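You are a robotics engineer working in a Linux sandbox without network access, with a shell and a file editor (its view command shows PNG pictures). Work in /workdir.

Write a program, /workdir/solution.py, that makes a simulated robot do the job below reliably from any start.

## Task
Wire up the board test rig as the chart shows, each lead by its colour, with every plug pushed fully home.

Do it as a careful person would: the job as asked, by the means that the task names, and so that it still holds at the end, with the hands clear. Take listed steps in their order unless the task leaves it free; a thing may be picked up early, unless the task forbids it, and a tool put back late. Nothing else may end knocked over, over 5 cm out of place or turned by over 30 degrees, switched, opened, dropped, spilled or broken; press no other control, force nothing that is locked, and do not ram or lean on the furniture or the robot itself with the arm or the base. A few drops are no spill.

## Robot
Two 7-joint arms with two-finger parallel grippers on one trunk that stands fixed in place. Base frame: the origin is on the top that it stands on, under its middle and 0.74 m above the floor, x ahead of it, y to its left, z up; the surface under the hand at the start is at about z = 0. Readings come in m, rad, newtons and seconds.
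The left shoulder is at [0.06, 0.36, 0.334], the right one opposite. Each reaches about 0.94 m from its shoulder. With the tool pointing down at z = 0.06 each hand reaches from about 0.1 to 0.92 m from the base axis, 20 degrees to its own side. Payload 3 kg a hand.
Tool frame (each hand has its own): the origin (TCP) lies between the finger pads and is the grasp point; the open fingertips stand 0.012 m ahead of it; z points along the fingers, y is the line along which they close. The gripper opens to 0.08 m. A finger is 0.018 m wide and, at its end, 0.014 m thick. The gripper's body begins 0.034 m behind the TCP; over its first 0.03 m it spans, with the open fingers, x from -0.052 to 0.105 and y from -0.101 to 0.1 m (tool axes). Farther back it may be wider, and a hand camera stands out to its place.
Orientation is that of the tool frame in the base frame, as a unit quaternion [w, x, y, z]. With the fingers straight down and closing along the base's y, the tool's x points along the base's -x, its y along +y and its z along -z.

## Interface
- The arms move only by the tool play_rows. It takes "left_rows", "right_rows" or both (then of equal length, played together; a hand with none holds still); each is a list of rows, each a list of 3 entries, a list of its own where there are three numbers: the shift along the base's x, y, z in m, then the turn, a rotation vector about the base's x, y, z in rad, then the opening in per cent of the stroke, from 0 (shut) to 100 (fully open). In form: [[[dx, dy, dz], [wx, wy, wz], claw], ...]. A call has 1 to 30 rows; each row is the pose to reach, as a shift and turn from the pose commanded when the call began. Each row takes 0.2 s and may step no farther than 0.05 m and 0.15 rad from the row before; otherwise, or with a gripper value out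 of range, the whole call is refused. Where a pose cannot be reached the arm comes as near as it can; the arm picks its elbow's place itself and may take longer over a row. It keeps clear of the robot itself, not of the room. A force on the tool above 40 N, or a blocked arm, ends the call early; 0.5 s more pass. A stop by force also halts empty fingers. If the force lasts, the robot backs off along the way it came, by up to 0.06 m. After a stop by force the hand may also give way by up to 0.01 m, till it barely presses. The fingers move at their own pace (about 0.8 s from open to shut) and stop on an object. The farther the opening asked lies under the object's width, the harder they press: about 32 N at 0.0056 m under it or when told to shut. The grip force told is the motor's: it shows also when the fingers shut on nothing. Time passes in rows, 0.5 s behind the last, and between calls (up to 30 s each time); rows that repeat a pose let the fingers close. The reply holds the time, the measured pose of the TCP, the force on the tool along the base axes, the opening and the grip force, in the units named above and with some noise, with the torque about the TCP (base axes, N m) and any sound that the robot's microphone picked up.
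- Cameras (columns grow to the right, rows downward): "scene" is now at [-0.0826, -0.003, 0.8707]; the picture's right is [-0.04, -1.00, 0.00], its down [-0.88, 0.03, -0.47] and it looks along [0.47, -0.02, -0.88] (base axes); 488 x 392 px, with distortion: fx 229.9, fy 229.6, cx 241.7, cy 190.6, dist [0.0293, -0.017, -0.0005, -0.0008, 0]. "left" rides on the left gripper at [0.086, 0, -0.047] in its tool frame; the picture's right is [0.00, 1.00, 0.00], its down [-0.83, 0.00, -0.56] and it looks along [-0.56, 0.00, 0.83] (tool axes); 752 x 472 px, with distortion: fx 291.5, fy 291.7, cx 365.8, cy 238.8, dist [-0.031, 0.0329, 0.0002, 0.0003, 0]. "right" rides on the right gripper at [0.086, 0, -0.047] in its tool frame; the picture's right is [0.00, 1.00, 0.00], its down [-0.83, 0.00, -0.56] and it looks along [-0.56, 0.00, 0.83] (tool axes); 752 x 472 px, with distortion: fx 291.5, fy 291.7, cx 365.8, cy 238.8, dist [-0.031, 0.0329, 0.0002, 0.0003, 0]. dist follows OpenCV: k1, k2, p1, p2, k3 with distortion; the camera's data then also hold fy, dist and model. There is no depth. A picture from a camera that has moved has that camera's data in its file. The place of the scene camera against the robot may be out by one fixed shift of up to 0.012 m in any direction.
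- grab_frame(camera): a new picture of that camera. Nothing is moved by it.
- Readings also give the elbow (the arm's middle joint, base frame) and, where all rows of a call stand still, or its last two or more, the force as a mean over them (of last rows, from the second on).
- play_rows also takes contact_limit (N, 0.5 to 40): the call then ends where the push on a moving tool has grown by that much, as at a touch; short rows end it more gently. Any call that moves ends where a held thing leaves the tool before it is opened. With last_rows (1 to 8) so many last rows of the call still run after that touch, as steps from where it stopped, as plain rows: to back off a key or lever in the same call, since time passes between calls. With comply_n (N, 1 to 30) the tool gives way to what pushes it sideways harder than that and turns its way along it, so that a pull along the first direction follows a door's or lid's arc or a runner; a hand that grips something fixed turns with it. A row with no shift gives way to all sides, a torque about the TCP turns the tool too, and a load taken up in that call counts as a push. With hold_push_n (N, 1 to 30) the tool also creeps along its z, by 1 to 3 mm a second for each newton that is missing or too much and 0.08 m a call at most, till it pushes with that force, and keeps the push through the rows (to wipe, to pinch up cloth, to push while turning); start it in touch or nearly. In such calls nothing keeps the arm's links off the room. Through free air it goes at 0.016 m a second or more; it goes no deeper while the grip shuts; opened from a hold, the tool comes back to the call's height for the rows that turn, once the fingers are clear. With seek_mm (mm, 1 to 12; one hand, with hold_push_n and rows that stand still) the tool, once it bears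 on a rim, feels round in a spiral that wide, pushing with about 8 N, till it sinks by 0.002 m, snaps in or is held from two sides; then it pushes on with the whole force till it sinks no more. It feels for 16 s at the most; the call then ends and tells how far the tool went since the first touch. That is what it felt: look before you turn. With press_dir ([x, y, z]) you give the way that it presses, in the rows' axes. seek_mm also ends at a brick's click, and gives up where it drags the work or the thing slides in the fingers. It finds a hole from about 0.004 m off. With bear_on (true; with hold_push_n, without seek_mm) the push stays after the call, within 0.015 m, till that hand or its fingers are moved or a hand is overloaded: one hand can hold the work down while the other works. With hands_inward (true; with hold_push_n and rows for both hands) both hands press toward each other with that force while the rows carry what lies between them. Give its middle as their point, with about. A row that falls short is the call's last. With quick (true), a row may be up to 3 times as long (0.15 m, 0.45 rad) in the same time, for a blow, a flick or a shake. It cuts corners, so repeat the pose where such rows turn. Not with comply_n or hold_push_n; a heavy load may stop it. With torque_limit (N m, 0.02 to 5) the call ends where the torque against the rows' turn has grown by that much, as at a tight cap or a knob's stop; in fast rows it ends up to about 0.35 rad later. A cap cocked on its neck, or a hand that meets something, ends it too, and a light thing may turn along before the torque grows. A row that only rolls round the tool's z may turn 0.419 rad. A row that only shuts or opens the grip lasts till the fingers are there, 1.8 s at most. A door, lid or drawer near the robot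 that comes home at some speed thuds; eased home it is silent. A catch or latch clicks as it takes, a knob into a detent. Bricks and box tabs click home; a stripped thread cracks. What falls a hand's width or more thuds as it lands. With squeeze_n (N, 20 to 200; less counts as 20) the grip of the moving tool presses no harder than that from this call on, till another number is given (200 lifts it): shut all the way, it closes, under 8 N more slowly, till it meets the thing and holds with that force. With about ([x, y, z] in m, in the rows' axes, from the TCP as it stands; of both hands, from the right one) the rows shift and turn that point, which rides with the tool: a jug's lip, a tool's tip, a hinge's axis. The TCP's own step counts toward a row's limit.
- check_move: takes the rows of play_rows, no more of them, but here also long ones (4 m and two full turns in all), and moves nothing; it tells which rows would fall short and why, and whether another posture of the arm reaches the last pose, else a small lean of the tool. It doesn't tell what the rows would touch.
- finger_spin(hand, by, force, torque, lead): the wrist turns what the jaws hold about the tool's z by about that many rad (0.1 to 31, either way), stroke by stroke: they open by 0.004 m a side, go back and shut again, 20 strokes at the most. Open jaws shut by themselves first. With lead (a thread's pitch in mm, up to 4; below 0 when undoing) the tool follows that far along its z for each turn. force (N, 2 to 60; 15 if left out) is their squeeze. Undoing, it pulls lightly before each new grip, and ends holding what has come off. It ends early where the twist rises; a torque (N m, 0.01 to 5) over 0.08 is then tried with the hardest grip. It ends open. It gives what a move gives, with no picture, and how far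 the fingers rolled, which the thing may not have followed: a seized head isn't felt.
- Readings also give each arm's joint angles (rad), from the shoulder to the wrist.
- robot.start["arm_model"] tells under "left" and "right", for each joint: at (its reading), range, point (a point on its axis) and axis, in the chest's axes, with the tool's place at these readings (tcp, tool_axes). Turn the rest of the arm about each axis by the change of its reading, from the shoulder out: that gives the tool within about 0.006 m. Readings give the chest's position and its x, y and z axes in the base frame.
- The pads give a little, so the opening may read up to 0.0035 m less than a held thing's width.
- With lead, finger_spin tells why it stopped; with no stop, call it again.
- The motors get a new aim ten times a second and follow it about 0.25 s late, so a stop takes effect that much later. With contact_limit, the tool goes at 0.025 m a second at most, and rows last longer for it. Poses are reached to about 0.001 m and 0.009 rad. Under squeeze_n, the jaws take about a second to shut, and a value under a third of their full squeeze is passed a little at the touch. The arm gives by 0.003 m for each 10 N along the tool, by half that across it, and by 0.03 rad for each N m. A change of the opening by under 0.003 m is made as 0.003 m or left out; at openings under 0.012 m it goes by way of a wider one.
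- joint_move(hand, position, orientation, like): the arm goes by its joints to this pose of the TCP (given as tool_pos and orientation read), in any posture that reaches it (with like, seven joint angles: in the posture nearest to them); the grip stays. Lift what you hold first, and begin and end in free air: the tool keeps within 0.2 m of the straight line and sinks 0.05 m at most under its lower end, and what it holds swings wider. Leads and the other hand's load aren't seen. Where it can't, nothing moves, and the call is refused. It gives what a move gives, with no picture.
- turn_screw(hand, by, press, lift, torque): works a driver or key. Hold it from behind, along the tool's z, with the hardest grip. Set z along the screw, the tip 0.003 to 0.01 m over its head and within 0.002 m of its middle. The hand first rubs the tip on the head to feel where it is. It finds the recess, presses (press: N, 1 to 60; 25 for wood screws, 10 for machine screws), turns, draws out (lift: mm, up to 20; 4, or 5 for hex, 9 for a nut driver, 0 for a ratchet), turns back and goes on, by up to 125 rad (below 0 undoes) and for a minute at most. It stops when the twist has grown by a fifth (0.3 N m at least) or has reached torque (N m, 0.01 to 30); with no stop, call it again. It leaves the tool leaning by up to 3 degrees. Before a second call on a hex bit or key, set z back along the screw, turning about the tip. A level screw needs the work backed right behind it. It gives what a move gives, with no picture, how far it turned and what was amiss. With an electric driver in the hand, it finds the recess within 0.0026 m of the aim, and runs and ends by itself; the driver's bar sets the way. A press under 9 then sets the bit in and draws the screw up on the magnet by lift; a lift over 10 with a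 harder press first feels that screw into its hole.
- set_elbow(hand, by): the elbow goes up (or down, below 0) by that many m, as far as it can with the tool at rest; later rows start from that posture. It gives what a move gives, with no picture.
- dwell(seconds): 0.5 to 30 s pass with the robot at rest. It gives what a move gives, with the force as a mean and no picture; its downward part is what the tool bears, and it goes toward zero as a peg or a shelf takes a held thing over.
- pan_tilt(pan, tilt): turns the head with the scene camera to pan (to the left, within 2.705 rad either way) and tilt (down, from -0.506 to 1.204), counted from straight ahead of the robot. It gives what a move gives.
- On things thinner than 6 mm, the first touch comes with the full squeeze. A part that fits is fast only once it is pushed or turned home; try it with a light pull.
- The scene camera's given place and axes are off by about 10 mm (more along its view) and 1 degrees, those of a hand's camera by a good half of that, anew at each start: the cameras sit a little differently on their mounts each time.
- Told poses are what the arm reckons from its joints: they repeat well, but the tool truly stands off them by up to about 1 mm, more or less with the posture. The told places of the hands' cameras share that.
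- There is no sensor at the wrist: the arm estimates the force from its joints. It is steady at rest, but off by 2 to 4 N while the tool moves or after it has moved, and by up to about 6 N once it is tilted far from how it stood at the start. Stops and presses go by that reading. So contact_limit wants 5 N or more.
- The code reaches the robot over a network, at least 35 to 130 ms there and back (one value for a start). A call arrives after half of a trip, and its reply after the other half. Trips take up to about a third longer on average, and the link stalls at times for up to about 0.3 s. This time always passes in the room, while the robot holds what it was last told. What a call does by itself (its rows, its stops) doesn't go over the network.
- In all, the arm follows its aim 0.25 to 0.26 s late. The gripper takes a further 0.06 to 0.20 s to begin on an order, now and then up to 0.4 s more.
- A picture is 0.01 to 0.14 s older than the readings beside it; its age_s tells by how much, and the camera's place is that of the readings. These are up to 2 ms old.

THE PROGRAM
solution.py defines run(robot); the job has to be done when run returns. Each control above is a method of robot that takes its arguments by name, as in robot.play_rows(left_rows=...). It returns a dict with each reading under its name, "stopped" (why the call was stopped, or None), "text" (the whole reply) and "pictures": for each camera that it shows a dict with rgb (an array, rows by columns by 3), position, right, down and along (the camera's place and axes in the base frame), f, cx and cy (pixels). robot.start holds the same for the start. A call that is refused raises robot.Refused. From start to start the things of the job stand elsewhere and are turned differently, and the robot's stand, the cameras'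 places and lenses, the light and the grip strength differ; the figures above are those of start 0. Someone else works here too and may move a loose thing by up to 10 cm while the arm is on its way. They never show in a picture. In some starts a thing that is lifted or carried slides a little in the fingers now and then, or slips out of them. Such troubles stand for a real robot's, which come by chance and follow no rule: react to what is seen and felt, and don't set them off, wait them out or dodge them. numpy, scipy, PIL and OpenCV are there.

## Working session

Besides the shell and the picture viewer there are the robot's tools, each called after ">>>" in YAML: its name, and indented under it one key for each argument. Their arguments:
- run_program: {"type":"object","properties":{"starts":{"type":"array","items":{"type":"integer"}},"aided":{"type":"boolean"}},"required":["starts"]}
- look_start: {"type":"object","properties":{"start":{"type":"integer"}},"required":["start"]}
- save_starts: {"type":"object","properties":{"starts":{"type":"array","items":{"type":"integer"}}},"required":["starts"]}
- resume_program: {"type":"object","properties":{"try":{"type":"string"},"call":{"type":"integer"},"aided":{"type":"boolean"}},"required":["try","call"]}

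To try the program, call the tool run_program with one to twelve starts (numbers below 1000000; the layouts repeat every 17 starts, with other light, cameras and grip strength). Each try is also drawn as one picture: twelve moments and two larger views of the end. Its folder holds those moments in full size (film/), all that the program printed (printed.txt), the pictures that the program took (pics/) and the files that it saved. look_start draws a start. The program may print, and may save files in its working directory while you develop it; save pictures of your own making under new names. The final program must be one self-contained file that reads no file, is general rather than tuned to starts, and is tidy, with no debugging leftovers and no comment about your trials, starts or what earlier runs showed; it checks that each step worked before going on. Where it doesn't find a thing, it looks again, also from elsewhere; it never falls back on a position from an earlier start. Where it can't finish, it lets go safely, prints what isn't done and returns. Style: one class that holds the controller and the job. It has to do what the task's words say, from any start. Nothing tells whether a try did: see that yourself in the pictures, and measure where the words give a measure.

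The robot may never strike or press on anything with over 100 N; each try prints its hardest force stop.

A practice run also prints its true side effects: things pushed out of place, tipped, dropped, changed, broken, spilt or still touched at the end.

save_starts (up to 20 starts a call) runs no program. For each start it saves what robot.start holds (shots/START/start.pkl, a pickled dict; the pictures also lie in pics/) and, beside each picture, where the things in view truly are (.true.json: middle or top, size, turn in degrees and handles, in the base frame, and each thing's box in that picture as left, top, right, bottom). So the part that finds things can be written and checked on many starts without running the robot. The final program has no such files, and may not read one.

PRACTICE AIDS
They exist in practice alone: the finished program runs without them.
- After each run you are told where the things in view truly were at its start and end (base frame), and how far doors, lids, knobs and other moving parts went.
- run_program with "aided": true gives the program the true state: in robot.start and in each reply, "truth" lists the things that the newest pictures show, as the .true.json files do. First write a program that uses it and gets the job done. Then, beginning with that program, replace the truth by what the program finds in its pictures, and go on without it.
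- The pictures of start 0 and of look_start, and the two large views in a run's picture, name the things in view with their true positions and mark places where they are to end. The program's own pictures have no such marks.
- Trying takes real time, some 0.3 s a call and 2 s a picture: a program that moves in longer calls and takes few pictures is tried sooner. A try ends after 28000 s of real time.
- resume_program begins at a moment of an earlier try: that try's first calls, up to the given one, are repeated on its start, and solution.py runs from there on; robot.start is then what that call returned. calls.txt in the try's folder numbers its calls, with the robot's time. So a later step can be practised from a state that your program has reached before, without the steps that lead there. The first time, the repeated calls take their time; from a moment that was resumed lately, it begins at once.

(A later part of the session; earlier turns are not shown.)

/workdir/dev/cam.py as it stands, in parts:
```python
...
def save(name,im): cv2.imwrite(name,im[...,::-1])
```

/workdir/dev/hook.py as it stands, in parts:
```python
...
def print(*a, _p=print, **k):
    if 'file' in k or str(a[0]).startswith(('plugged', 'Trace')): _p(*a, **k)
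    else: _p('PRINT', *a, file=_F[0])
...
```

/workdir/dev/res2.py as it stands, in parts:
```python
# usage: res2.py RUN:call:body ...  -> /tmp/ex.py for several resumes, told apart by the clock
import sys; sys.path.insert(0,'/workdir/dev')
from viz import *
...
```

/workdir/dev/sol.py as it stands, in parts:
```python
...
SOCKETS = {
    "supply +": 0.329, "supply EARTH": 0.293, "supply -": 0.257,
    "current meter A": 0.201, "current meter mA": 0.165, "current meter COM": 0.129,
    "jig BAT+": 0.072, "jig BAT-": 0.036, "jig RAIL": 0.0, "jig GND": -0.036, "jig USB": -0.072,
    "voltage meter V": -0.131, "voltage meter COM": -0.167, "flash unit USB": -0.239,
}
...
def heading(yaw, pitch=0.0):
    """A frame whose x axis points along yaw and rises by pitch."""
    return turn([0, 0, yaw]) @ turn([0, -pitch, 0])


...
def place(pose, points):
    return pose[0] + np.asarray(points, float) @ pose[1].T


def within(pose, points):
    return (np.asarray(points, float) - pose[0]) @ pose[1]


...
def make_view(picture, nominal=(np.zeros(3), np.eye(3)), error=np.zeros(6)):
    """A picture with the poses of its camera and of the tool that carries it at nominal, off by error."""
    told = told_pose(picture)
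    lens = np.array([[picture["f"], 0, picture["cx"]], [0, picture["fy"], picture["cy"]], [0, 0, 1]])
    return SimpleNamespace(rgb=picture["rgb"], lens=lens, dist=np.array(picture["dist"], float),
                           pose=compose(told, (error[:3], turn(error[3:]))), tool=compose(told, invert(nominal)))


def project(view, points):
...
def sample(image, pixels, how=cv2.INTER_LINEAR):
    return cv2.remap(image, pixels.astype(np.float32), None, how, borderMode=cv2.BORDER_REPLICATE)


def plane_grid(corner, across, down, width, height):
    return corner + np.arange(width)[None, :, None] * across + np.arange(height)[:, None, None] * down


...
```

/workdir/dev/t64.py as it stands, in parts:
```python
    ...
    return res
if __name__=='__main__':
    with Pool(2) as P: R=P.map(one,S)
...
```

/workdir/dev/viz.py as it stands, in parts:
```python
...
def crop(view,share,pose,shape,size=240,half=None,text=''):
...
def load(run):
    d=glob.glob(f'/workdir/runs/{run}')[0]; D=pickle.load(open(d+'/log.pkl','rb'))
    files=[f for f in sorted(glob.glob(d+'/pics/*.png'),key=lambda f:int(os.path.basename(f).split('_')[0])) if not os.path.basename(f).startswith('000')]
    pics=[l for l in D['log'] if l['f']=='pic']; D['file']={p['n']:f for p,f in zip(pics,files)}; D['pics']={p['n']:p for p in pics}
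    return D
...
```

```bash
cd /workdir; sed -n 296,468p src/h_job.py; cat src/a_head.py
```

```text
        Among hanging cables the fingers come down shut and push them aside, so that none gets between them.
        """
        tool, sweeping = grasp.tool, grasp.hanging > 4
        self.travel((np.r_[tool[0][:2], CLEAR_HEIGHT], tool[1]), onward=[tool, *grasp.onward])
        self.opening[self.hand] = 0.0 if sweeping else grasp.opening
        self.move(shifted(tool, [0, 0, 0.046]), hold=1)
        if grasp.behind < 0.015:
            pose, fits = fit_plug(self.look(), grey_near(bench, plug.middle), plug.colour, plug.pose,
                                  [0.002, 0.003, 0.001, 0.05, 0.03, 0.06], 10.0)
            if fits.sum() > 20 and fits.mean() > 0.4:
                tool = grasp_pose(pose, grasp)
            elif grasp.hanging + grasp.lying == 0 and misses_near(tool, self.missed) < 2:
                raise RuntimeError("the plug is no longer where it was seen")
        above = shifted(tool, [0, 0, 0.0145 - grasp.height])
        if sweeping:
            start = shifted(above, sweep_start(self.rig, self.plugged, plug, tool))
            self.move(shifted(start, [0, 0, 0.032]), hold=1)
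            self.move(start, step=0.005, contact_limit=8)
            self.move(above, step=0.005, contact_limit=8)
            self.set_fingers(grasp.opening)
        else:
            self.move(shifted(above, [0, 0, 0.006]))
        return tool

    def flatten(self, press):
        """Presses a lightly held plug onto the bench, since its cable may have tipped it, and then grips it hard."""
        top = self.pose()[0][2]
        self.play([0, 0, -press], step=0.002, hold=2)
        self.set_fingers(0.0)
        self.play([0, 0, press - top + self.pose()[0][2]], hold=1)

    def draw_back(self, grasp):
        """Brings the held plug far enough from the rig to pass up by its knobs and the plugs that are in."""
        x, y, _ = within(self.rig, self.pose()[0])
        crowded = any(abs(SOCKETS[name] - y) < 0.05 + grasp.behind for name in self.plugged)
        room = x + min((0.08 if crowded else 0.055) + grasp.behind, 0.14)
        if room > 0.002:
            self.play(-room * self.rig[1][:, 0] + [0, 0, 0.002], step=0.005, contact_limit=25)

    def lift(self, plug, grasp):
        """Draws a plug out from under the cables that cross it or that its pin could scoop up, and lifts it."""
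        tip, way = plug.shape.pin + 0.008, 0.0
        for points, rear in ((plug.hanging, -0.02 - 2 * grasp.behind), (plug.lying, -0.002)):
            x, y, _ = within(plug.pose, points).T
            crossing = x[(np.abs(y) < 0.009) & (x > rear) & (x < tip)]
            if len(crossing) > 10:
                way = max(way, min(tip + 0.004 - np.median(crossing), 0.045))
        if way:
            self.play(-way * grasp.ahead + [0, 0, 0.003], step=0.005, contact_limit=8)
        self.draw_back(grasp)
        self.rise(CARRY_HEIGHT)

    def lay_out(self, step):
        """Lifts a whole lead till it hangs free of all others, and lands its far plug on a clear spot."""
        colour = step.plug.colour
        self.travel(*step.lifting, onward=step.landing[:1], tolerance=0.025)
        self.linked = {pair for pair in self.linked if colour not in pair}
        self.travel(*step.landing, onward=[(step.far_spot + [0.02, 0, CARRY_HEIGHT], fingers_down(0, step.grasp.tilt))])
        self.loose[colour], step.spots = [laid_plug(step.far_spot)], step.near_spots

    def lay_down(self, step):
        """Lays the held plug on a clear place, trailing it so that it lies straight."""
        plug, grasp = step.plug, step.grasp
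        _, pose = laying_pose(self.arm, step.spots, grasp)
        trail = np.array([0 if grasp.on_body else min(grasp.behind, 0.04), 0, 0])
        self.travel((np.r_[(pose[0] + trail)[:2], CARRY_HEIGHT], pose[1]), onward=[pose])
        self.move(shifted(pose, trail + [0, 0, 0.04]))
        self.move(pose, step=0.005, contact_limit=7)
        self.loose[plug.colour] = [laid_plug(pose[0] * [1, 1, 0] + [grasp.behind, 0, 0]), *self.other_plugs(plug)]
        self.release()

    def other_plugs(self, plug):
        return [other for other in self.loose[plug.colour] if other is not plug]

    def release(self):
        """Opens the fingers and takes them up.

        A cable may cling to one of them. So they shut once more, and rise till a plugged lead would be taut.
        """
        self.held, cable = None, self.gap < THICKEST_CABLE
        self.set_fingers(max(self.gap + 0.009, 0.015))
        if cable:
            self.rise(CARRY_HEIGHT)
            self.set_fingers(0.0, LIGHT_GRIP)
            self.set_fingers(0.015)
        self.rise(FREE_HEIGHT)
        if cable and self.plugged:
            self.ease()
            self.rise(TAUT_HEIGHT)

    def let_go(self):
        """After a step that failed: lays down whatever is held and takes the hand up out of the way."""
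        if self.held and self.gap > EMPTY_GAP:
            try:
                self.draw_back(self.held.grasp)
                self.rise(CARRY_HEIGHT)
                self.lay_down(self.held)
            except RuntimeError as trouble:
                print(f"The plug is put down on the spot: {trouble}")
        if self.opening[self.hand] == 0 and self.gap > EMPTY_GAP:
            self.play([0, 0, min(0.018 - self.pose()[0][2], 0)], step=0.005, contact_limit=8)
            self.release()
        self.held = None
        if np.linalg.norm(self.force) > 12 and self.pose()[0][2] > 0.07:
            self.shed_cable(0.006, 2)
        self.rise(FREE_HEIGHT)

    def carry_out(self, step):
        """Takes a plug, and plugs it in if the step names a socket; else lays it down in a better place."""
        plug, grasp = step.plug, step.grasp
        self.take(step)
        self.held, hold = step, hold_on(self.pose(), plug, grasp, creep(plug, grasp))
        self.lift(plug, grasp)
        if step.lifting:
            self.lay_out(step)
        if not step.name:
            return self.lay_down(step)
        self.check_hold(plug.shape)
        socket = self.aim(plug, step.name, hold)
        self.doubtful.add(step.name)
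        rest = self.enter(plug.shape, socket, hold)
        self.level(plug.shape, socket, hold, rest)
        self.push_home(plug.shape, socket, hold, rest)
        self.leave_socket(plug, step.name)

    def leave_socket(self, plug, name):
        self.plugged[name], self.held = plug.colour, None
        self.doubtful.discard(name)
        self.loose[plug.colour] = self.other_plugs(plug)
        self.set_fingers(2 * plug.shape.half_width + 0.009)
        self.play(self.rig[1] @ [-0.012, 0, 0.03], step=0.012)
        self.rise(FREE_HEIGHT)

    def aim(self, plug, name, hold):
        """Carries the plug to its socket and looks past it; gives the socket's pose as the camera sees it."""
        socket = socket_point(self.rig, name), self.rig[1]
        side = np.sign(within(socket, self.pose()[0])[1]) or 1.0

        def tool_at(back, aside, up):
            return compose(socket, compose((np.array([-plug.shape.pin - back, aside, up]), np.eye(3)), invert(hold)))

        self.travel((tool_at(0.03, 0.018 * side, 0.045)[0], self.rig[1] @ fingers_down(0, 0.25)),
                    onward=[tool_at(0.012, 0, 0.028), tool_at(-plug.shape.pin, 0, 0)])
        for aside in (0.018, -0.018, 0.0):
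            self.move(tool_at(0.012, aside * side, 0.028), hold=1)
            self.check_hold(plug.shape)
            offset = socket_offset(self.look(), self.rig, name, self.plugged)
            if offset is not None:
                return shifted(socket, offset)
        return socket

    def tip(self, shape, socket, hold):
        """Where the tip of the held plug's pin is in a socket's frame."""
        return within(socket, place(compose(self.pose(), hold), [shape.pin, 0, 0]))

    def enter(self, shape, socket, hold):
        """Feeds the pin into the socket gently; feels for the hole, also higher and lower, if it meets the rim."""
        axis, self.heard["snap"] = socket[1][:, 0], 0
        start = compose(shifted(socket, -(shape.pin + 0.005) * axis), invert(hold))
        self.move(shifted(start, [0, 0, 0.024] - 0.004 * axis))
        for up in (0.0, 0.004, -0.004):
            if self.move(shifted(start, [0, 0, up] - 0.002 * axis), step=0.005, contact_limit=12):
                raise RuntimeError("the plug bumps into something before the socket")
            self.move(shifted(start, [0, 0, up]), hold=2)
            self.check_hold(shape)
            rest, enough = self.force, shape.entered + 0.001 * bool(up)
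            self.play((enough + 0.008) * axis, step=0.0012, hold=2, contact_limit=12)
            if self.tip(shape, socket, hold)[0] > enough:
                return rest
            self.play(-0.003 * axis, hold=1)
            self.play(hold=3, hold_push_n=12, seek_mm=4, press_dir=axis.tolist())
            if "sank" in str(self.state["stopped"]):
"""Wires up the board test rig: each lead goes, by its colour, to the sockets that the chart shows.

Poses are (position, rotation matrix) pairs in the base frame. The rig's frame has its origin on
the bench under the RAIL socket, x into the instruments and y to the left. A plug's frame has its
origin where the pin leaves the body, and x along the pin.
"""
import contextlib
import functools
import itertools
from types import SimpleNamespace

import cv2
import numpy as np
from scipy.optimize import least_squares
from scipy.spatial import cKDTree
from scipy.spatial.transform import Rotation

# The rig: the sockets' places along its front, and each instrument's span and height.
SOCKETS = {
    "supply +": 0.329, "supply EARTH": 0.293, "supply -": 0.257,
    "current meter A": 0.201, "current meter mA": 0.165, "current meter COM": 0.129,
    "jig BAT+": 0.072, "jig BAT-": 0.036, "jig RAIL": 0.0, "jig GND": -0.036, "jig USB": -0.072,
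    "voltage meter V": -0.131, "voltage meter COM": -0.167, "flash unit USB": -0.239,
}
SOCKET_HEIGHT = 0.040
INSTRUMENTS = [(0.234, 0.348, 0.110), (0.105, 0.219, 0.100), (-0.094, 0.093, 0.075),
               (-0.190, -0.110, 0.100), (-0.272, -0.205, 0.075)]

# The plugs by the colour of the lead: their sizes, the widest gap of fingers that hold one fit for use,
# and the depth at which its pin has surely entered a socket.
BODY_LENGTH, BOOT_LENGTH, EDGE_RADIUS = 0.028, 0.010, 0.0025
BANANA = SimpleNamespace(half_width=0.006, half_height=0.006, pin=0.014, widest=0.0139, entered=0.005)
USB = SimpleNamespace(half_width=0.008, half_height=0.005, pin=0.009, widest=0.0163, entered=0.0025)
PLUGS = {"black": BANANA, "red": BANANA, "green": BANANA, "yellow": BANANA, "white": USB, "blue": BANANA}

# The colour scores at which a pixel begins to have a lead's colour, and has it wholly.
COLOUR_SCALES = {"black": (0.4, 0.8), "red": (0.3, 0.9), "green": (0.12, 0.42), "yellow": (0.35, 0.95),
                 "white": (0.05, 0.35), "blue": (0.18, 0.56)}
SHADE_SCALES = {"black": (0.2, 1.2), "white": (-0.3, 0.4)}

# The robot: the mast of the head, the left hand's waiting place, a hand's corners, where the arms stand,
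# and the point between the pads that a hand's camera faces (tool frame).
MAST = np.zeros(3), np.array([-0.2, 0.0, 0.62])
PARK = np.array([0.60, 0.33, 0.78])
HAND_CORNERS = np.array([[0.1, 0.0, -0.06], [0.0, 0.1, -0.06], [0.0, -0.1, -0.06]])
BASES = np.array([[0.06, 0.36], [0.06, -0.36]])
PAD_FRONT = np.array([0.009, 0.0, 0.001])
HANDS = ("left", "right")
STROKE = 0.08
FINGER_THICKNESS = 0.014
EMPTY_GAP, THICKEST_CABLE = 0.0005, 0.008
GIVE = 0.0003  # how far an arm yields to a force, in m for each N
LIGHT_GRIP, FULL_GRIP = 20, 200

# The job: how far behind its front a plug is held, and the fingers' heights over the bench when
# they carry a plug, pass over the rig, are clear of all leads, draw a plugged lead taut and have a
# whole lead hanging from them.
GRIP_BACK = 0.021
CARRY_HEIGHT = 0.095
CLEAR_HEIGHT = 0.135
FREE_HEIGHT = 0.25
TAUT_HEIGHT = 0.42
HANG_HEIGHT = 0.505
OUT_LIMIT = 0.0035  # a plug that seems to stand farther out of its socket is not home

# Loose leads: the places along the rig where one may be laid, the distance between its plugs there, and
# the hand's way to land it (back from and aside of the far plug's spot, down, turned and leaning).
SLOTS = np.arange(-0.36, 0.431, 0.01)
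LEAD_WIDTH = 0.05
LANDING = ((0.02, 0.02, 0.0, 2.7, 0.1), (0.02, 0.02, 0.06, 2.7, 0.2), (0.07, 0.025, 0.15, 2.7, 0.35),
           (0.11, 0.035, 0.25, 2.5, 0.4), (0.09, 0.07, 0.32, 1.3, 0.35))

CHART = {"black": ["supply -", "jig BAT-"], "red": ["supply +", "current meter A"],
         "green": ["jig GND", "voltage meter COM"], "yellow": ["current meter COM", "jig BAT+"],
         "white": ["jig USB", "flash unit USB"], "blue": ["jig RAIL", "voltage meter V"]}
```

```bash
cd /workdir; grep -l read_chart -r dev/src_v* | head; ls dev; ls runs | tail -50 | tr '\n' ' '; ls shots | tr '\n' ' '
```

```text
base.py
cam.py
ed.py
ev.py
ex1.py
ex2.py
ex3.py
ex4.py
ex5.py
ex6.py
ex7.py
hook.py
kin.py
mk.sh
mkset.py
mkset2.py
mont.py
mot.py
over.py
pics.py
res.py
res2.py
sc.py
show.sh
sock.py
sol.py
src_v1
src_v10
src_v2
src_v3
src_v4
src_v5
src_v6
src_v7
src_v8
src_v9
t100.py
t101.py
t102.py
t20.py
t21.py
t22.py
t23.py
t24.py
t30.py
t31.py
t32.py
t33.py
t40.py
t41.py
t42.py
t43.py
t44.py
t45.py
t50.py
t51.py
t52.py
t53.py
t54.py
t60.py
t61.py
t62.py
t63.py
t64.py
t65.py
t70.py
t71.py
t72.py
t73.py
t74.py
t75.py
t76.py
t77.py
t78.py
t80.py
t81.py
t82.py
t83.py
t84.py
t85.py
t90.py
t91.py
t92.py
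tops.py
viz.py
022_start35 022_start63 023_start18 024_start5 025_start5 026_start19 026_start21 026_start23 026_start48 027_start23 028_start21 029_start26 029_start27 029_start28 029_start30 029_start32 029_start38 029_start54 029_start65 030_start68 030_start69 030_start70 030_start72 030_start73 030_start74 030_start75 030_start76 030_start80 030_start82 030_start83 030_start84 031_start75 032_start75 033_start75 034_start75 035_start100 035_start101 035_start86 035_start88 035_start91 035_start92 035_start93 035_start94 035_start96 035_start97 035_start98 035_start99 036_start101 037_start91 038_start92 0 1 10 11 12 13 14 15 16 2 3 4 5 6 7 8 9 
```

```bash
cd /workdir; ls runs/035_start86 runs/035_start86/pics | head -40; cat shots/0/pics/*scene.true.json | head -c 2500; ls shots/0/pics
```

```text
runs/035_start86:
calls.txt
film
film.png
log.pkl
notes.txt
pics
printed.txt
solution.py

runs/035_start86/pics:
000_left.json
000_left.png
000_right.json
000_right.png
000_scene.json
000_scene.png
013_scene.json
013_scene.png
020_left.json
020_left.png
022_left.json
022_left.png
025_left.json
025_left.png
027_left.json
027_left.png
031_left.json
031_left.png
034_left.json
034_left.png
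043_right.json
043_right.png
046_right.json
046_right.png
048_right.json
048_right.png
051_right.json
051_right.png
056_right.json
{"time_s": 0.0, "things": [{"name": "black rig lead", "centre": [0.313, 0.361, 0.003], "corners": [[0.407, 0.343, 0.006], [0.249, 0.406, 0.002], [0.237, 0.378, 0.002], [0.39, 0.304, 0.006]], "top_z": 0.006, "box": [129, 190, 160, 229]}, {"name": "black test plug", "centre": [0.429, 0.333, 0.006], "size": [0.012, 0.012, 0.052], "yaw": -114.0, "tilt": 90, "foot_top_z": [0.0, 0.012], "box": [151, 180, 159, 190]}, {"name": "black test plug", "centre": [0.412, 0.295, 0.006], "size": [0.012, 0.012, 0.052], "yaw": -114.0, "tilt": 90, "foot_top_z": [0.0, 0.012], "box": [159, 183, 167, 193]}, {"name": "red rig lead", "centre": [0.297, 0.137, 0.003], "corners": [[0.389, 0.167, 0.006], [0.367, 0.203, 0.006], [0.218, 0.108, 0.002], [0.235, 0.083, 0.002]], "top_z": 0.006, "box": [184, 192, 213, 230]}, {"name": "red test plug", "centre": [0.388, 0.215, 0.006], "size": [0.012, 0.012, 0.052], "yaw": -59.0, "tilt": 90, "foot_top_z": [0.0, 0.012], "box": [179, 188, 185, 197]}, {"name": "red test plug", "centre": [0.409, 0.179, 0.006], "size": [0.012, 0.012, 0.052], "yaw": -59.0, "tilt": 90, "foot_top_z": [0.0, 0.012], "box": [188, 183, 194, 192]}, {"name": "green rig lead", "centre": [0.249, -0.031, 0.003], "corners": [[0.337, 0.004, 0.006], [0.315, 0.04, 0.006], [0.178, -0.061, 0.006], [0.194, -0.087, 0.003]], "top_z": 0.006, "box": [223, 202, 256, 239]}, {"name": "green test plug", "centre": [0.336, 0.053, 0.006], "size": [0.012, 0.012, 0.052], "yaw": -58.0, "tilt": 90, "foot_top_z": [0.0, 0.012], "box": [216, 197, 224, 207]}, {"name": "green test plug", "centre": [0.356, 0.018, 0.006], "size": [0.012, 0.012, 0.052], "yaw": -55.0, "tilt": 90, "foot_top_z": [0.0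, 0.012], "box": [225, 193, 232, 202]}, {"name": "yellow rig lead", "centre": [0.249, -0.067, 0.003], "corners": [[0.339, -0.072, 0.006], [0.346, -0.039, 0.006], [0.17, -0.053, 0.002], [0.171, -0.085, 0.002]], "top_z": 0.006, "box": [242, 199, 258, 242]}, {"name": "yellow test plug", "centre": [0.37, -0.033, 0.006], "size": [0.012, 0.012, 0.052], "yaw": -76.0, "tilt": 90, "foot_top_z": [0.0, 0.012], "box": [238, 189, 243, 200]}, {"name": "yellow test plug", "centre": [0.363, -0.068, 0.006], "size": [0.012, 0.012, 0.052], "yaw": -82.0, "tilt": 90, "foot_top_z": [0.0, 0.012], "box": [247, 191, 251, 201]}, {"name": "white rig lead", "centre": [0.317, -0.169, 0.002], "corners": [[0.413, -0.164, 0.005], [0.402, -0.124, 0.005], [0.239, -0.174, 0.002], [0.248, -0.204, 0.002]], "top_z": 0.005, "box": [261, 186, 284, 224]}, 000_left.json
000_left.png
000_left.true.json
000_right.json
000_right.png
000_right.true.json
000_scene.json
000_scene.png
000_scene.true.json
```

View /workdir/start0/pics/000_scene.png

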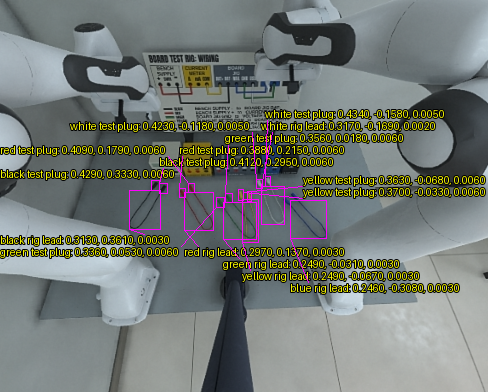

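```bash
cd /workdir; python3 -c "
from PIL import Image
ims=[Image.open(f'runs/035_start{s}/pics/'+sorted([f for f in __import__('os').listdir(f'runs/035_start{s}/pics') if f.endswith('scene.png')])[1]) for s in (86,99)]
W=Image.new('RGB',(1400,900))
for i,im in enumerate(ims):
    W.paste(im.crop((120,20,380,190)).resize((700,458),Image.LANCZOS),(700*i,0))
for i,f in enumerate(('020_left','043_right')):
    W.paste(Image.open(f'runs/035_start86/pics/{f}.png').resize((700,440)),(700*i,460))
W.save('/tmp/m.png')
"
```

```text
(no output)
```

View /tmp/m.png

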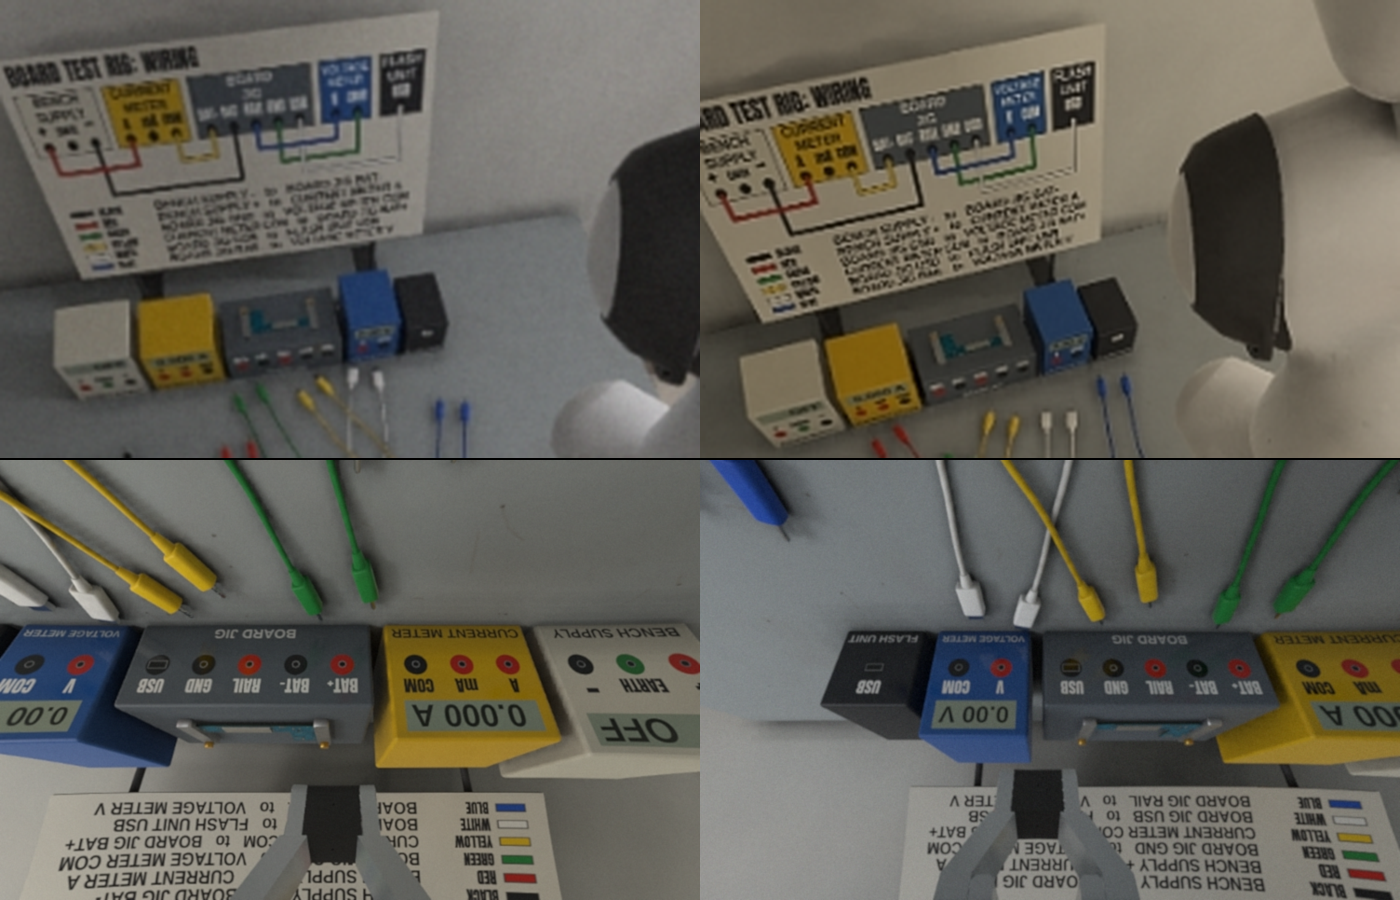

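```bash
cd /workdir; cat src/b_geom.py src/d_cam.py src/e_sock.py; python3 -c "
import json
for t in json.load(open('shots/0/pics/000_scene.true.json'))['things']:
    if 'lead' not in t['name'] and 'plug' not in t['name']: print(t)
"
```

```text
# ---------------------------------------------------------------- geometry

def turn(vector):
    return Rotation.from_rotvec(vector).as_matrix()


def turn_between(start, end):
    return Rotation.from_matrix(end @ start.T).as_rotvec()


def heading(yaw, pitch=0.0):
    """A frame whose x axis points along yaw and rises by pitch."""
    return turn([0, 0, yaw]) @ turn([0, -pitch, 0])


def yaw_of(rotation):
    return np.arctan2(rotation[1, 0], rotation[0, 0])


def fingers_down(yaw=0.0, tilt=0.0):
    """The tool's rotation with the camera behind the fingers, which lean forward by tilt."""
    return heading(yaw, tilt) @ np.diag([-1.0, 1.0, -1.0])


def place(pose, points):
    return pose[0] + np.asarray(points, float) @ pose[1].T


def within(pose, points):
    return (np.asarray(points, float) - pose[0]) @ pose[1]


def compose(outer, inner):
    return place(outer, inner[0]), outer[1] @ inner[1]


def invert(pose):
    return -pose[0] @ pose[1], pose[1].T


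def shifted(pose, shift):
    return pose[0] + shift, pose[1]


def segment_distance(points, start, end):
    line = end - start
    share = np.clip((points - start) @ line / (line @ line + 1e-12), 0, 1)
    return np.linalg.norm(points - start - share[..., None] * line, axis=-1)


def box_points(xs, ys, zs, step):
    axes = [np.linspace(low, high, int((high - low) / step) + 2) for low, high in (xs, ys, zs)]
    return np.array(list(itertools.product(*axes)))


def socket_point(rig, name):
    return place(rig, [0, SOCKETS[name], SOCKET_HEIGHT])


# ---------------------------------------------------------------- cameras

def told_pose(picture):
    axes = np.array([picture["right"], picture["down"], picture["along"]], float).T
    return np.array(picture["position"], float), Rotation.from_matrix(axes).as_matrix()


def make_view(picture, nominal=(np.zeros(3), np.eye(3)), error=np.zeros(6)):
    """A picture with the poses of its camera and of the tool that carries it at nominal, off by error."""
    told = told_pose(picture)
    lens = np.array([[picture["f"], 0, picture["cx"]], [0, picture["fy"], picture["cy"]], [0, 0, 1]])
    return SimpleNamespace(rgb=picture["rgb"], lens=lens, dist=np.array(picture["dist"], float),
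                           pose=compose(told, (error[:3], turn(error[3:]))), tool=compose(told, invert(nominal)))


def project(view, points):
    local = within(view.pose, points)
    x, y = np.moveaxis(np.clip(local[..., :2] / np.maximum(local[..., 2:], 1e-4), -3, 3), -1, 0)
    k1, k2, p1, p2, k3 = view.dist
    r2 = np.minimum(x * x + y * y, 3.0)
    gain = 1 + r2 * (k1 + r2 * (k2 + r2 * k3))
    u = x * gain + 2 * p1 * x * y + p2 * (r2 + 2 * x * x)
    v = y * gain + 2 * p2 * x * y + p1 * (r2 + 2 * y * y)
    return np.stack([u, v], -1) * np.diag(view.lens)[:2] + view.lens[:2, 2]


def in_picture(view, pixels, margin=2):
    return ((pixels > margin) & (pixels < np.array(view.rgb.shape[1::-1]) - 1 - margin)).all(-1)


def sample(image, pixels, how=cv2.INTER_LINEAR):
    return cv2.remap(image, pixels.astype(np.float32), None, how, borderMode=cv2.BORDER_REPLICATE)


def plane_grid(corner, across, down, width, height):
    return corner + np.arange(width)[None, :, None] * across + np.arange(height)[:, None, None] * down


def colour_score(rgb, grey, colour):
    """How far each pixel differs toward a lead's colour from grey, the bench's colour in that light."""
    r, g, b = np.moveaxis(np.log((rgb + 4.0) / (grey + 4.0)), -1, 0)
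    if colour == "black":
        return -np.maximum(np.maximum(r, g), b)
    if colour == "white":
        return np.minimum(np.minimum(r, g), b)
    if colour == "yellow":
        return np.minimum(r, g) - b
    own, first, second = {"red": (r, g, b), "green": (g, r, b), "blue": (b, r, g)}[colour]
    return own - np.maximum(first, second)


def colour_share(rgb, grey, colour, shades=False):
    """From 0 to 1, how much each pixel has a lead's colour.

    With shades, black and white get a longer scale, on which a plug's edge shows against its shadow.
    """
    scale = SHADE_SCALES[colour] if shades and colour in SHADE_SCALES else COLOUR_SCALES[colour]
    return np.interp(colour_score(rgb, grey, colour), scale, (0, 1)).astype(np.float32)

# ---------------------------------------------------------------- seeing the rig

def spot_rig(view):
    """The rig's rough pose from the tops of the yellow and the blue meter in a view from above, or None."""
    grid = plane_grid(np.array([0.72, 0.6, 0.1]), np.array([0, -0.004, 0]), np.array([-0.004, 0, 0]), 300, 95)
    rgb = sample(view.rgb, project(view, grid)) + 4.0
    rgb /= np.median(rgb.reshape(-1, 3), axis=0)
    r, g, b = np.moveaxis(rgb / rgb.sum(2, keepdims=True), -1, 0)
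    middles = []
    for mask in (np.minimum(r, g) - b > 0.18, b - r > 0.2):
        mask = cv2.morphologyEx(mask.astype(np.uint8), cv2.MORPH_OPEN, np.ones((7, 7), np.uint8))
        count, labels, stats, _ = cv2.connectedComponentsWithStats(mask)
        if count < 2:
            return None
        middles.append(grid[labels == 1 + stats[1:, cv2.CC_STAT_AREA].argmax()].mean(0))
    if not 0.22 < middles[0][1] - middles[1][1] < 0.40:
        return None
    return np.mean(middles, 0) - [0.058, 0.02, 0.1], np.eye(3)


def socket_likeness(image, pixel_size, blur, usb=False):
    """For each place in a square-on image, the share of its contrast that a socket's ring and hole explain."""
    size = 2 * round(0.0115 / pixel_size) + 1
    x, y = np.meshgrid(*[(np.arange(4 * size) - (4 * size - 1) / 2) * pixel_size / 4] * 2)
    radius = np.hypot(x, y)
    hole = np.maximum(np.abs(x) - 0.0073, np.abs(y) - 0.0036) if usb else radius - 0.003

    def shrunk(layer):
        layer = cv2.GaussianBlur(layer.astype(np.float32), (0, 0), 4 * blur / pixel_size,
                                 borderType=cv2.BORDER_REPLICATE)
        return cv2.resize(layer, (size, size), interpolation=cv2.INTER_AREA)

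    window = (shrunk(radius) < 0.0115).astype(np.float32)
    layers = (np.ones_like(x), x, y, radius < 0.009, np.abs(hole) < 0.0003, hole < 0)
    basis = np.linalg.qr(np.stack([(shrunk(layer) * window).ravel() for layer in layers], 1))[0]
    basis = np.ascontiguousarray(basis.T.reshape(-1, size, size), np.float32)
    explained, contrast = 0, 6 * window.sum()
    for channel in cv2.split(image.astype(np.float32) - 80):
        parts = [cv2.matchTemplate(channel, pattern, cv2.TM_CCORR) ** 2 for pattern in basis]
        contrast = contrast + cv2.matchTemplate(channel ** 2, window, cv2.TM_CCORR) - sum(parts[:3])
        explained = explained + sum(parts[3:])
    return explained / contrast


def find_socket(view, rig, name, reach):
    """Where a free socket shows on the rig's front, within reach of where it should be, or None."""
    point, pixel_size = socket_point(rig, name), 0.0004
    if not in_picture(view, project(view, point), 25):
        return None
    steps = int(reach / pixel_size)
    half = steps + round(0.0115 / pixel_size)
    across, down = -pixel_size * rig[1][:, 1], -pixel_size * rig[1][:, 2]
    grid = plane_grid(point - half * (across + down), across, down, 2 * half + 1, 2 * half + 1)
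    blur = 0.75 * np.linalg.norm(point - view.pose[0]) / view.lens[0, 0]
    likeness = socket_likeness(sample(view.rgb, project(view, grid), cv2.INTER_CUBIC), pixel_size, blur, "USB" in name)
    row, column = np.unravel_index(likeness.argmax(), likeness.shape)
    if likeness[row, column] < (0.55 if "USB" in name else 0.8) or max(abs(row - steps), abs(column - steps)) == steps:
        return None

    def peak(before, at, after):
        return 0.5 * (before - after) / (before - 2 * at + after - 1e-12)

    return (point + (column - steps + peak(*likeness[row, column - 1:column + 2])) * across
            + (row - steps + peak(*likeness[row - 1:row + 2, column])) * down)


def socket_rays(view, origin):
    """The directions from the camera to all that looks like a socket on a rig's front at about this origin."""
    grid = plane_grid(origin + [0, 0.44, 0.088], np.array([0, -0.001, 0]), np.array([0, 0, -0.001]), 800, 96)
    likeness = socket_likeness(sample(view.rgb, project(view, grid), cv2.INTER_CUBIC), 0.001, 0.001)
    rows, columns = np.nonzero((likeness == cv2.dilate(likeness, np.ones((15, 15)))) & (likeness > 0.6))
    border = (len(grid) - len(likeness)) // 2
    return grid[rows + border, columns + border] - view.pose[0]


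def match_sockets(view, guess):
    """The rig's pose near a guess, from the row of sockets in one picture, or None."""
    slides = np.arange(-0.09, 0.09, 0.001)
    places = slides[:, None, None] + np.array(list(SOCKETS.values()))
    most, best = 4.5, None
    for plane in np.arange(-0.08, 0.081, 0.016):
        rays = socket_rays(view, guess[0] + [plane, 0, 0])
        for yaw, depth in itertools.product(np.arange(-0.12, 0.121, 0.01), np.arange(-0.008, 0.009, 0.002)):
            rig = guess[0] + [plane + depth, 0, 0], heading(yaw)
            camera, local = within(rig, view.pose[0]), rays @ rig[1]
            hits = camera - local * camera[0] / local[:, :1]
            misses = np.abs(hits[:, 1, None] - places).min(2)
            counts = np.exp(-(misses / 0.003) ** 2) @ (np.abs(hits[:, 2] - SOCKET_HEIGHT) < 0.02)
            if counts.max() > most:
                most, best = counts.max(), (place(rig, [0, slides[counts.argmax()], 0]), rig[1])
    return best


def between_fingers(view):
    """The pixel midway between the shut fingers, from the edges between their dark pads and the metal."""
    grid = plane_grid(PAD_FRONT - [0, 0.02, 0.004], np.array([0, 1e-4, 0]), np.array([0, 0, 5e-4]), 401, 17)
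    shades = sample(view.rgb, project(view, place(view.tool, grid)), cv2.INTER_CUBIC).mean((0, 2))
    slope = cv2.GaussianBlur(np.gradient(np.log(shades + 4))[None], (0, 0), 2)[0]
    middles, halves = np.meshgrid(np.arange(150, 251), np.arange(68, 100))
    best = (np.maximum(slope[middles + halves], 0) * np.maximum(-slope[middles - halves], 0)).argmax()
    return project(view, place(view.tool, grid[8, middles.flat[best]]))


def adjust(pictures, nominal, rig):
    """The rig's pose and the camera's error on its mount, from several pictures of the sockets, or None."""
    def unpack(values):
        return (np.r_[values[:2], 0], heading(values[2])), [make_view(p, nominal, values[3:]) for p in pictures]

    values = np.r_[rig[0][:2], yaw_of(rig[1]), np.zeros(6)]
    for reach in (0.02, 0.012, 0.006, 0.004):
        rig, views = unpack(values)
        found = [(k, name, find_socket(view, rig, name, reach)) for k, view in enumerate(views) for name in SOCKETS]
        found = [(k, name, project(views[k], point)) for k, name, point in found if point is not None]
        if len(found) < 4:
            return None
        middle = between_fingers(views[0])

        def residuals(trial):
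            trial_rig, trial_views = unpack(trial)
            errors = [project(trial_views[k], socket_point(trial_rig, name)) - pixel for k, name, pixel in found]
            fingers = project(trial_views[0], place(trial_views[0].tool, PAD_FRONT))[0] - middle[0]
            return np.r_[np.ravel(errors), trial[3:] / np.repeat([0.02, 0.2], 3),
                         [fingers] * (30 if reach < 0.005 else 0)]

        result = least_squares(residuals, values, loss="soft_l1", x_scale=0.01)
        values = result.x
    if len(found) < 20 or np.median(np.abs(result.fun)) > 0.6:
        return None
    return unpack(values)[0], values[3:]


def socket_offset(view, rig, name, plugged):
    """How far a socket shows from where it should be, judged by itself and its neighbours, or None."""
    offsets, weights = [], []
    for other in SOCKETS:
        distance = abs(SOCKETS[other] - SOCKETS[name])
        point = find_socket(view, rig, other, 0.004) if distance < 0.08 and other not in plugged else None
        if point is not None:
            offsets.append(point - socket_point(rig, other))
            weights.append(1 / (0.02 + distance) ** 2)
    return np.average(offsets, 0, weights) if offsets else None
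```

```bash
cd /workdir; grep -h '^= measure_rig' runs/035_start86/notes.txt runs/035_start99/notes.txt; cat runs/035_start86/pics/013_scene.json; echo; ls -d runs/*/pics | wc -l; for d in runs/*/pics; do ls $d | grep scene.png | grep -v ^000 | head -1; done | wc -l; sed -n 1,30p dev/base.py
```

```text
= measure_rig [469.9 -18.5   0. ] e[ 0.   0.  -0.2]
= measure_rig [469.  -19.5   0. ] e[ 0.   0.  -0.4]
= measure_rig [ 419.8 -117.7    0. ] e[0.  0.  0.3]
= measure_rig [ 419.4 -117.6    0. ] e[0.  0.  0.3]
{"position": [-0.089, -0.0123, 0.8663], "right": [-0.1699, -0.9855, 0.0], "down": [-0.8936, 0.1541, -0.4216], "along": [0.4155, -0.0716, -0.9068], "f": 216.3, "cx": 241.7, "cy": 190.6, "fy": 216.1, "dist": [0.0293, -0.017, -0.0005, -0.0008, 0], "model": "radial", "age_s": 0.025}
101
86
import numpy as np, pickle
from scipy.spatial.transform import Rotation as Rot

def qmat(q):
    return Rot.from_quat([q[1], q[2], q[3], q[0]]).as_matrix()

DOWN = np.diag([-1.0, 1.0, -1.0])
def orient(yaw=0.0, tilt=0.0, flip=False):
    R = DOWN @ (Rot.from_euler('z', np.pi).as_matrix() if flip else np.eye(3))
    return Rot.from_euler('z', yaw).as_matrix() @ Rot.from_euler('y', -tilt).as_matrix() @ R

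class Ctl:
    def __init__(s, robot):
        s.r = robot; s.last = robot.start; s.grip = {'left': 100, 'right': 100}; s.log = []
    def pose(s, h):
        return np.array(s.last[h + '_tool_pos']), qmat(s.last[h + '_orientation'])
    def move(s, h, p=None, R=None, grip=None, step=0.04, turn=0.13, hold=0, **kw):
        p0, R0 = s.pose(h)
        d = np.zeros(3) if p is None else np.array(p) - p0
        w = np.zeros(3) if R is None else Rot.from_matrix(R @ R0.T).as_rotvec()
        if grip is not None: s.grip[h] = grip
        n = max(1, int(np.ceil(max(np.linalg.norm(d) / step, np.linalg.norm(w) / turn))))
        n = min(n, 30 - hold)
        rows = [[(d * k / n).tolist(), (w * k / n).tolist(), s.grip[h]] for k in range(1, n + 1)]
        rows += [rows[-1]] * hold
        s.last = s.r.play_rows(**{h + '_rows': rows}, **kw)
        if s.last['stopped']: print('STOP', s.last['stopped'])
        return s.last
    def look(s, cam, tag=''):
        r = s.r.grab_frame(camera=cam)
```

```bash
cd /workdir; cat > dev/t110.py <<'EOF'
import sys, glob, json, re, os, pickle
sys.path.insert(0,'/workdir/dev')
from sol import *
from PIL import Image
def cases():
    out=[]
    for d in sorted(glob.glob('/workdir/runs/*')):
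        fs=[f for f in sorted(glob.glob(d+'/pics/*_scene.png')) if not f.endswith('000_scene.png')]
        if not fs or not os.path.exists(d+'/notes.txt'): continue
        m=re.findall(r'^= measure_rig \[(.*?)\] e\[(.*?)\]', open(d+'/notes.txt').read(), re.M)
        if not m: continue
        p=np.array(m[0][0].split(),float)/1000; yaw=np.radians(float(m[0][1].split()[2]))
        pic=json.load(open(fs[0][:-4]+'.json')); pic['rgb']=np.array(Image.open(fs[0]).convert('RGB'))
        out.append((os.path.basename(d),pic,(p,heading(yaw))))
    return out
if __name__=='__main__':
    cs=cases(); print(len(cs))
    seen=set(); ims=[]
    for n,pic,rig in cs[::-1]:
        s=int(n.split('start')[1])
        if s%17 in seen: continue
        seen.add(s%17)
        v=make_view(pic)
        g=plane_grid(np.array([0.19,0.42,0.58]),np.array([0,-0.002,0]),np.array([0,0,-0.002]),400,230)
        im=sample(v.rgb,project(v,place(rig,g)),cv2.INTER_CUBIC).copy()
        cv2.putText(im,n,(5,220),0,0.5,(255,0,255)); ims.append(im)
    while len(ims)%4: ims.append(ims[0]*0)
    Image.fromarray(np.vstack([np.hstack(ims[i:i+4]) for i in range(0,len(ims),4)])).save('/tmp/m.png')
EOF
python3 dev/t110.py
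```

```text
73
```

View /tmp/m.png

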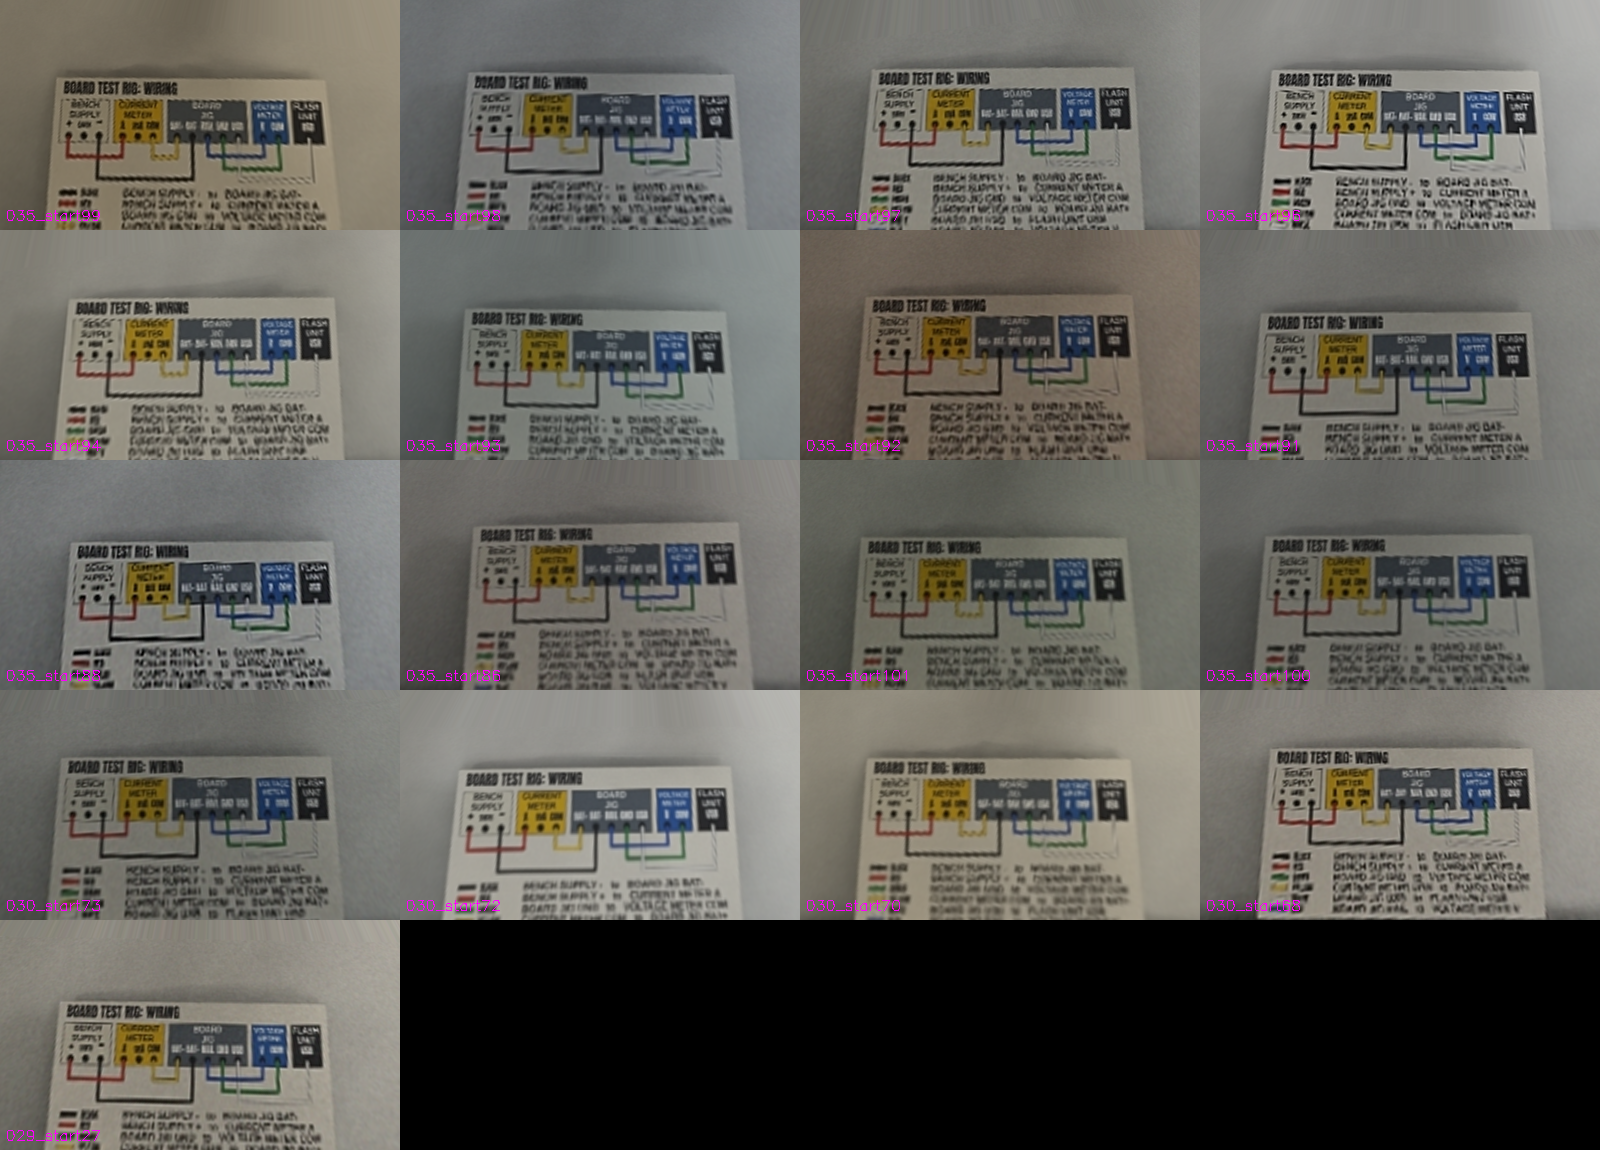

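```bash
cd /workdir; cat > dev/t111.py <<'EOF'
import sys
sys.path.insert(0,'/workdir/dev')
from t110 import *
def meters(view, grid):
    rgb = sample(view.rgb, project(view, grid)) + 4.0
    rgb /= np.median(rgb.reshape(-1, 3), axis=0)
    r, g, b = np.moveaxis(rgb / rgb.sum(2, keepdims=True), -1, 0)
    middles = []
    for mask in (np.minimum(r, g) - b > 0.12, b - r > 0.12):
        mask = cv2.morphologyEx(mask.astype(np.uint8), cv2.MORPH_CLOSE, np.ones((5, 5), np.uint8))
        mask = cv2.morphologyEx(mask, cv2.MORPH_OPEN, np.ones((7, 7), np.uint8))
        count, labels, stats, _ = cv2.connectedComponentsWithStats(mask)
        if count < 2:
            return None
        middles.append(grid[labels == 1 + stats[1:, cv2.CC_STAT_AREA].argmax()].mean(0))
    return middles
lean=float(sys.argv[1])
cs=cases(); ims=[]; acc=[]
for n,pic,rig in cs:
    v=make_view(pic)
    down=rig[1]@np.array([-np.sin(lean),0,-np.cos(lean)])
    g=plane_grid(place(rig,[0.19,0.32,0.33])-0.12*down,-0.003*rig[1][:,1],0.003*down,200,80)
    m=meters(v,g)
    if m is None: print(n,'none'); continue
    across=(m[0]-m[1])/0.312
    s=np.linalg.norm(across)
    o=m[0]-0.162*across
    g=plane_grid(o+0.40*across-0.08*s*down,-0.001*across,0.001*s*down,720,240)
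    im=sample(v.rgb,project(v,g),cv2.INTER_CUBIC).copy(); acc.append(im.astype(float)/np.median(im[150:200].reshape(-1,3),axis=0)*180)
    ims.append(im); print(n,round(s,3),np.round(within(rig,o),3)) if len(ims)%8==0 else 0
mean=np.clip(np.mean(acc,0),0,255).astype(np.uint8)
mean=cv2.resize(mean,None,fx=2,fy=2,interpolation=cv2.INTER_CUBIC)
for y in SOCKETS.values(): cv2.line(mean,(int((0.4-y)*2000),0),(int((0.4-y)*2000),30),(255,0,255))
for z in range(0,480,40): cv2.putText(mean,str(z//2-80),(0,z+4),0,0.4,(255,0,255)); cv2.line(mean,(30,z),(50,z),(255,0,255))
Image.fromarray(np.vstack([mean,np.hstack([ims[3],ims[40]]),np.hstack([ims[60],ims[70]])])).save('/tmp/m.png')
EOF
python3 dev/t111.py 0.35
```

```text
009_start12 0.836 [ 0.195 -0.004  0.345]
014_start16 0.84 [ 0.199 -0.016  0.355]
016_start29 0.827 [ 0.196 -0.006  0.347]
022_start20 0.84 [ 0.198 -0.005  0.353]
026_start23 0.836 [ 0.204 -0.014  0.368]
029_start54 0.832 [0.196 0.01  0.348]
030_start75 0.856 [0.197 0.006 0.35 ]
035_start86 0.841 [ 0.202 -0.022  0.363]
035_start98 0.839 [ 0.196 -0.01   0.345]
```

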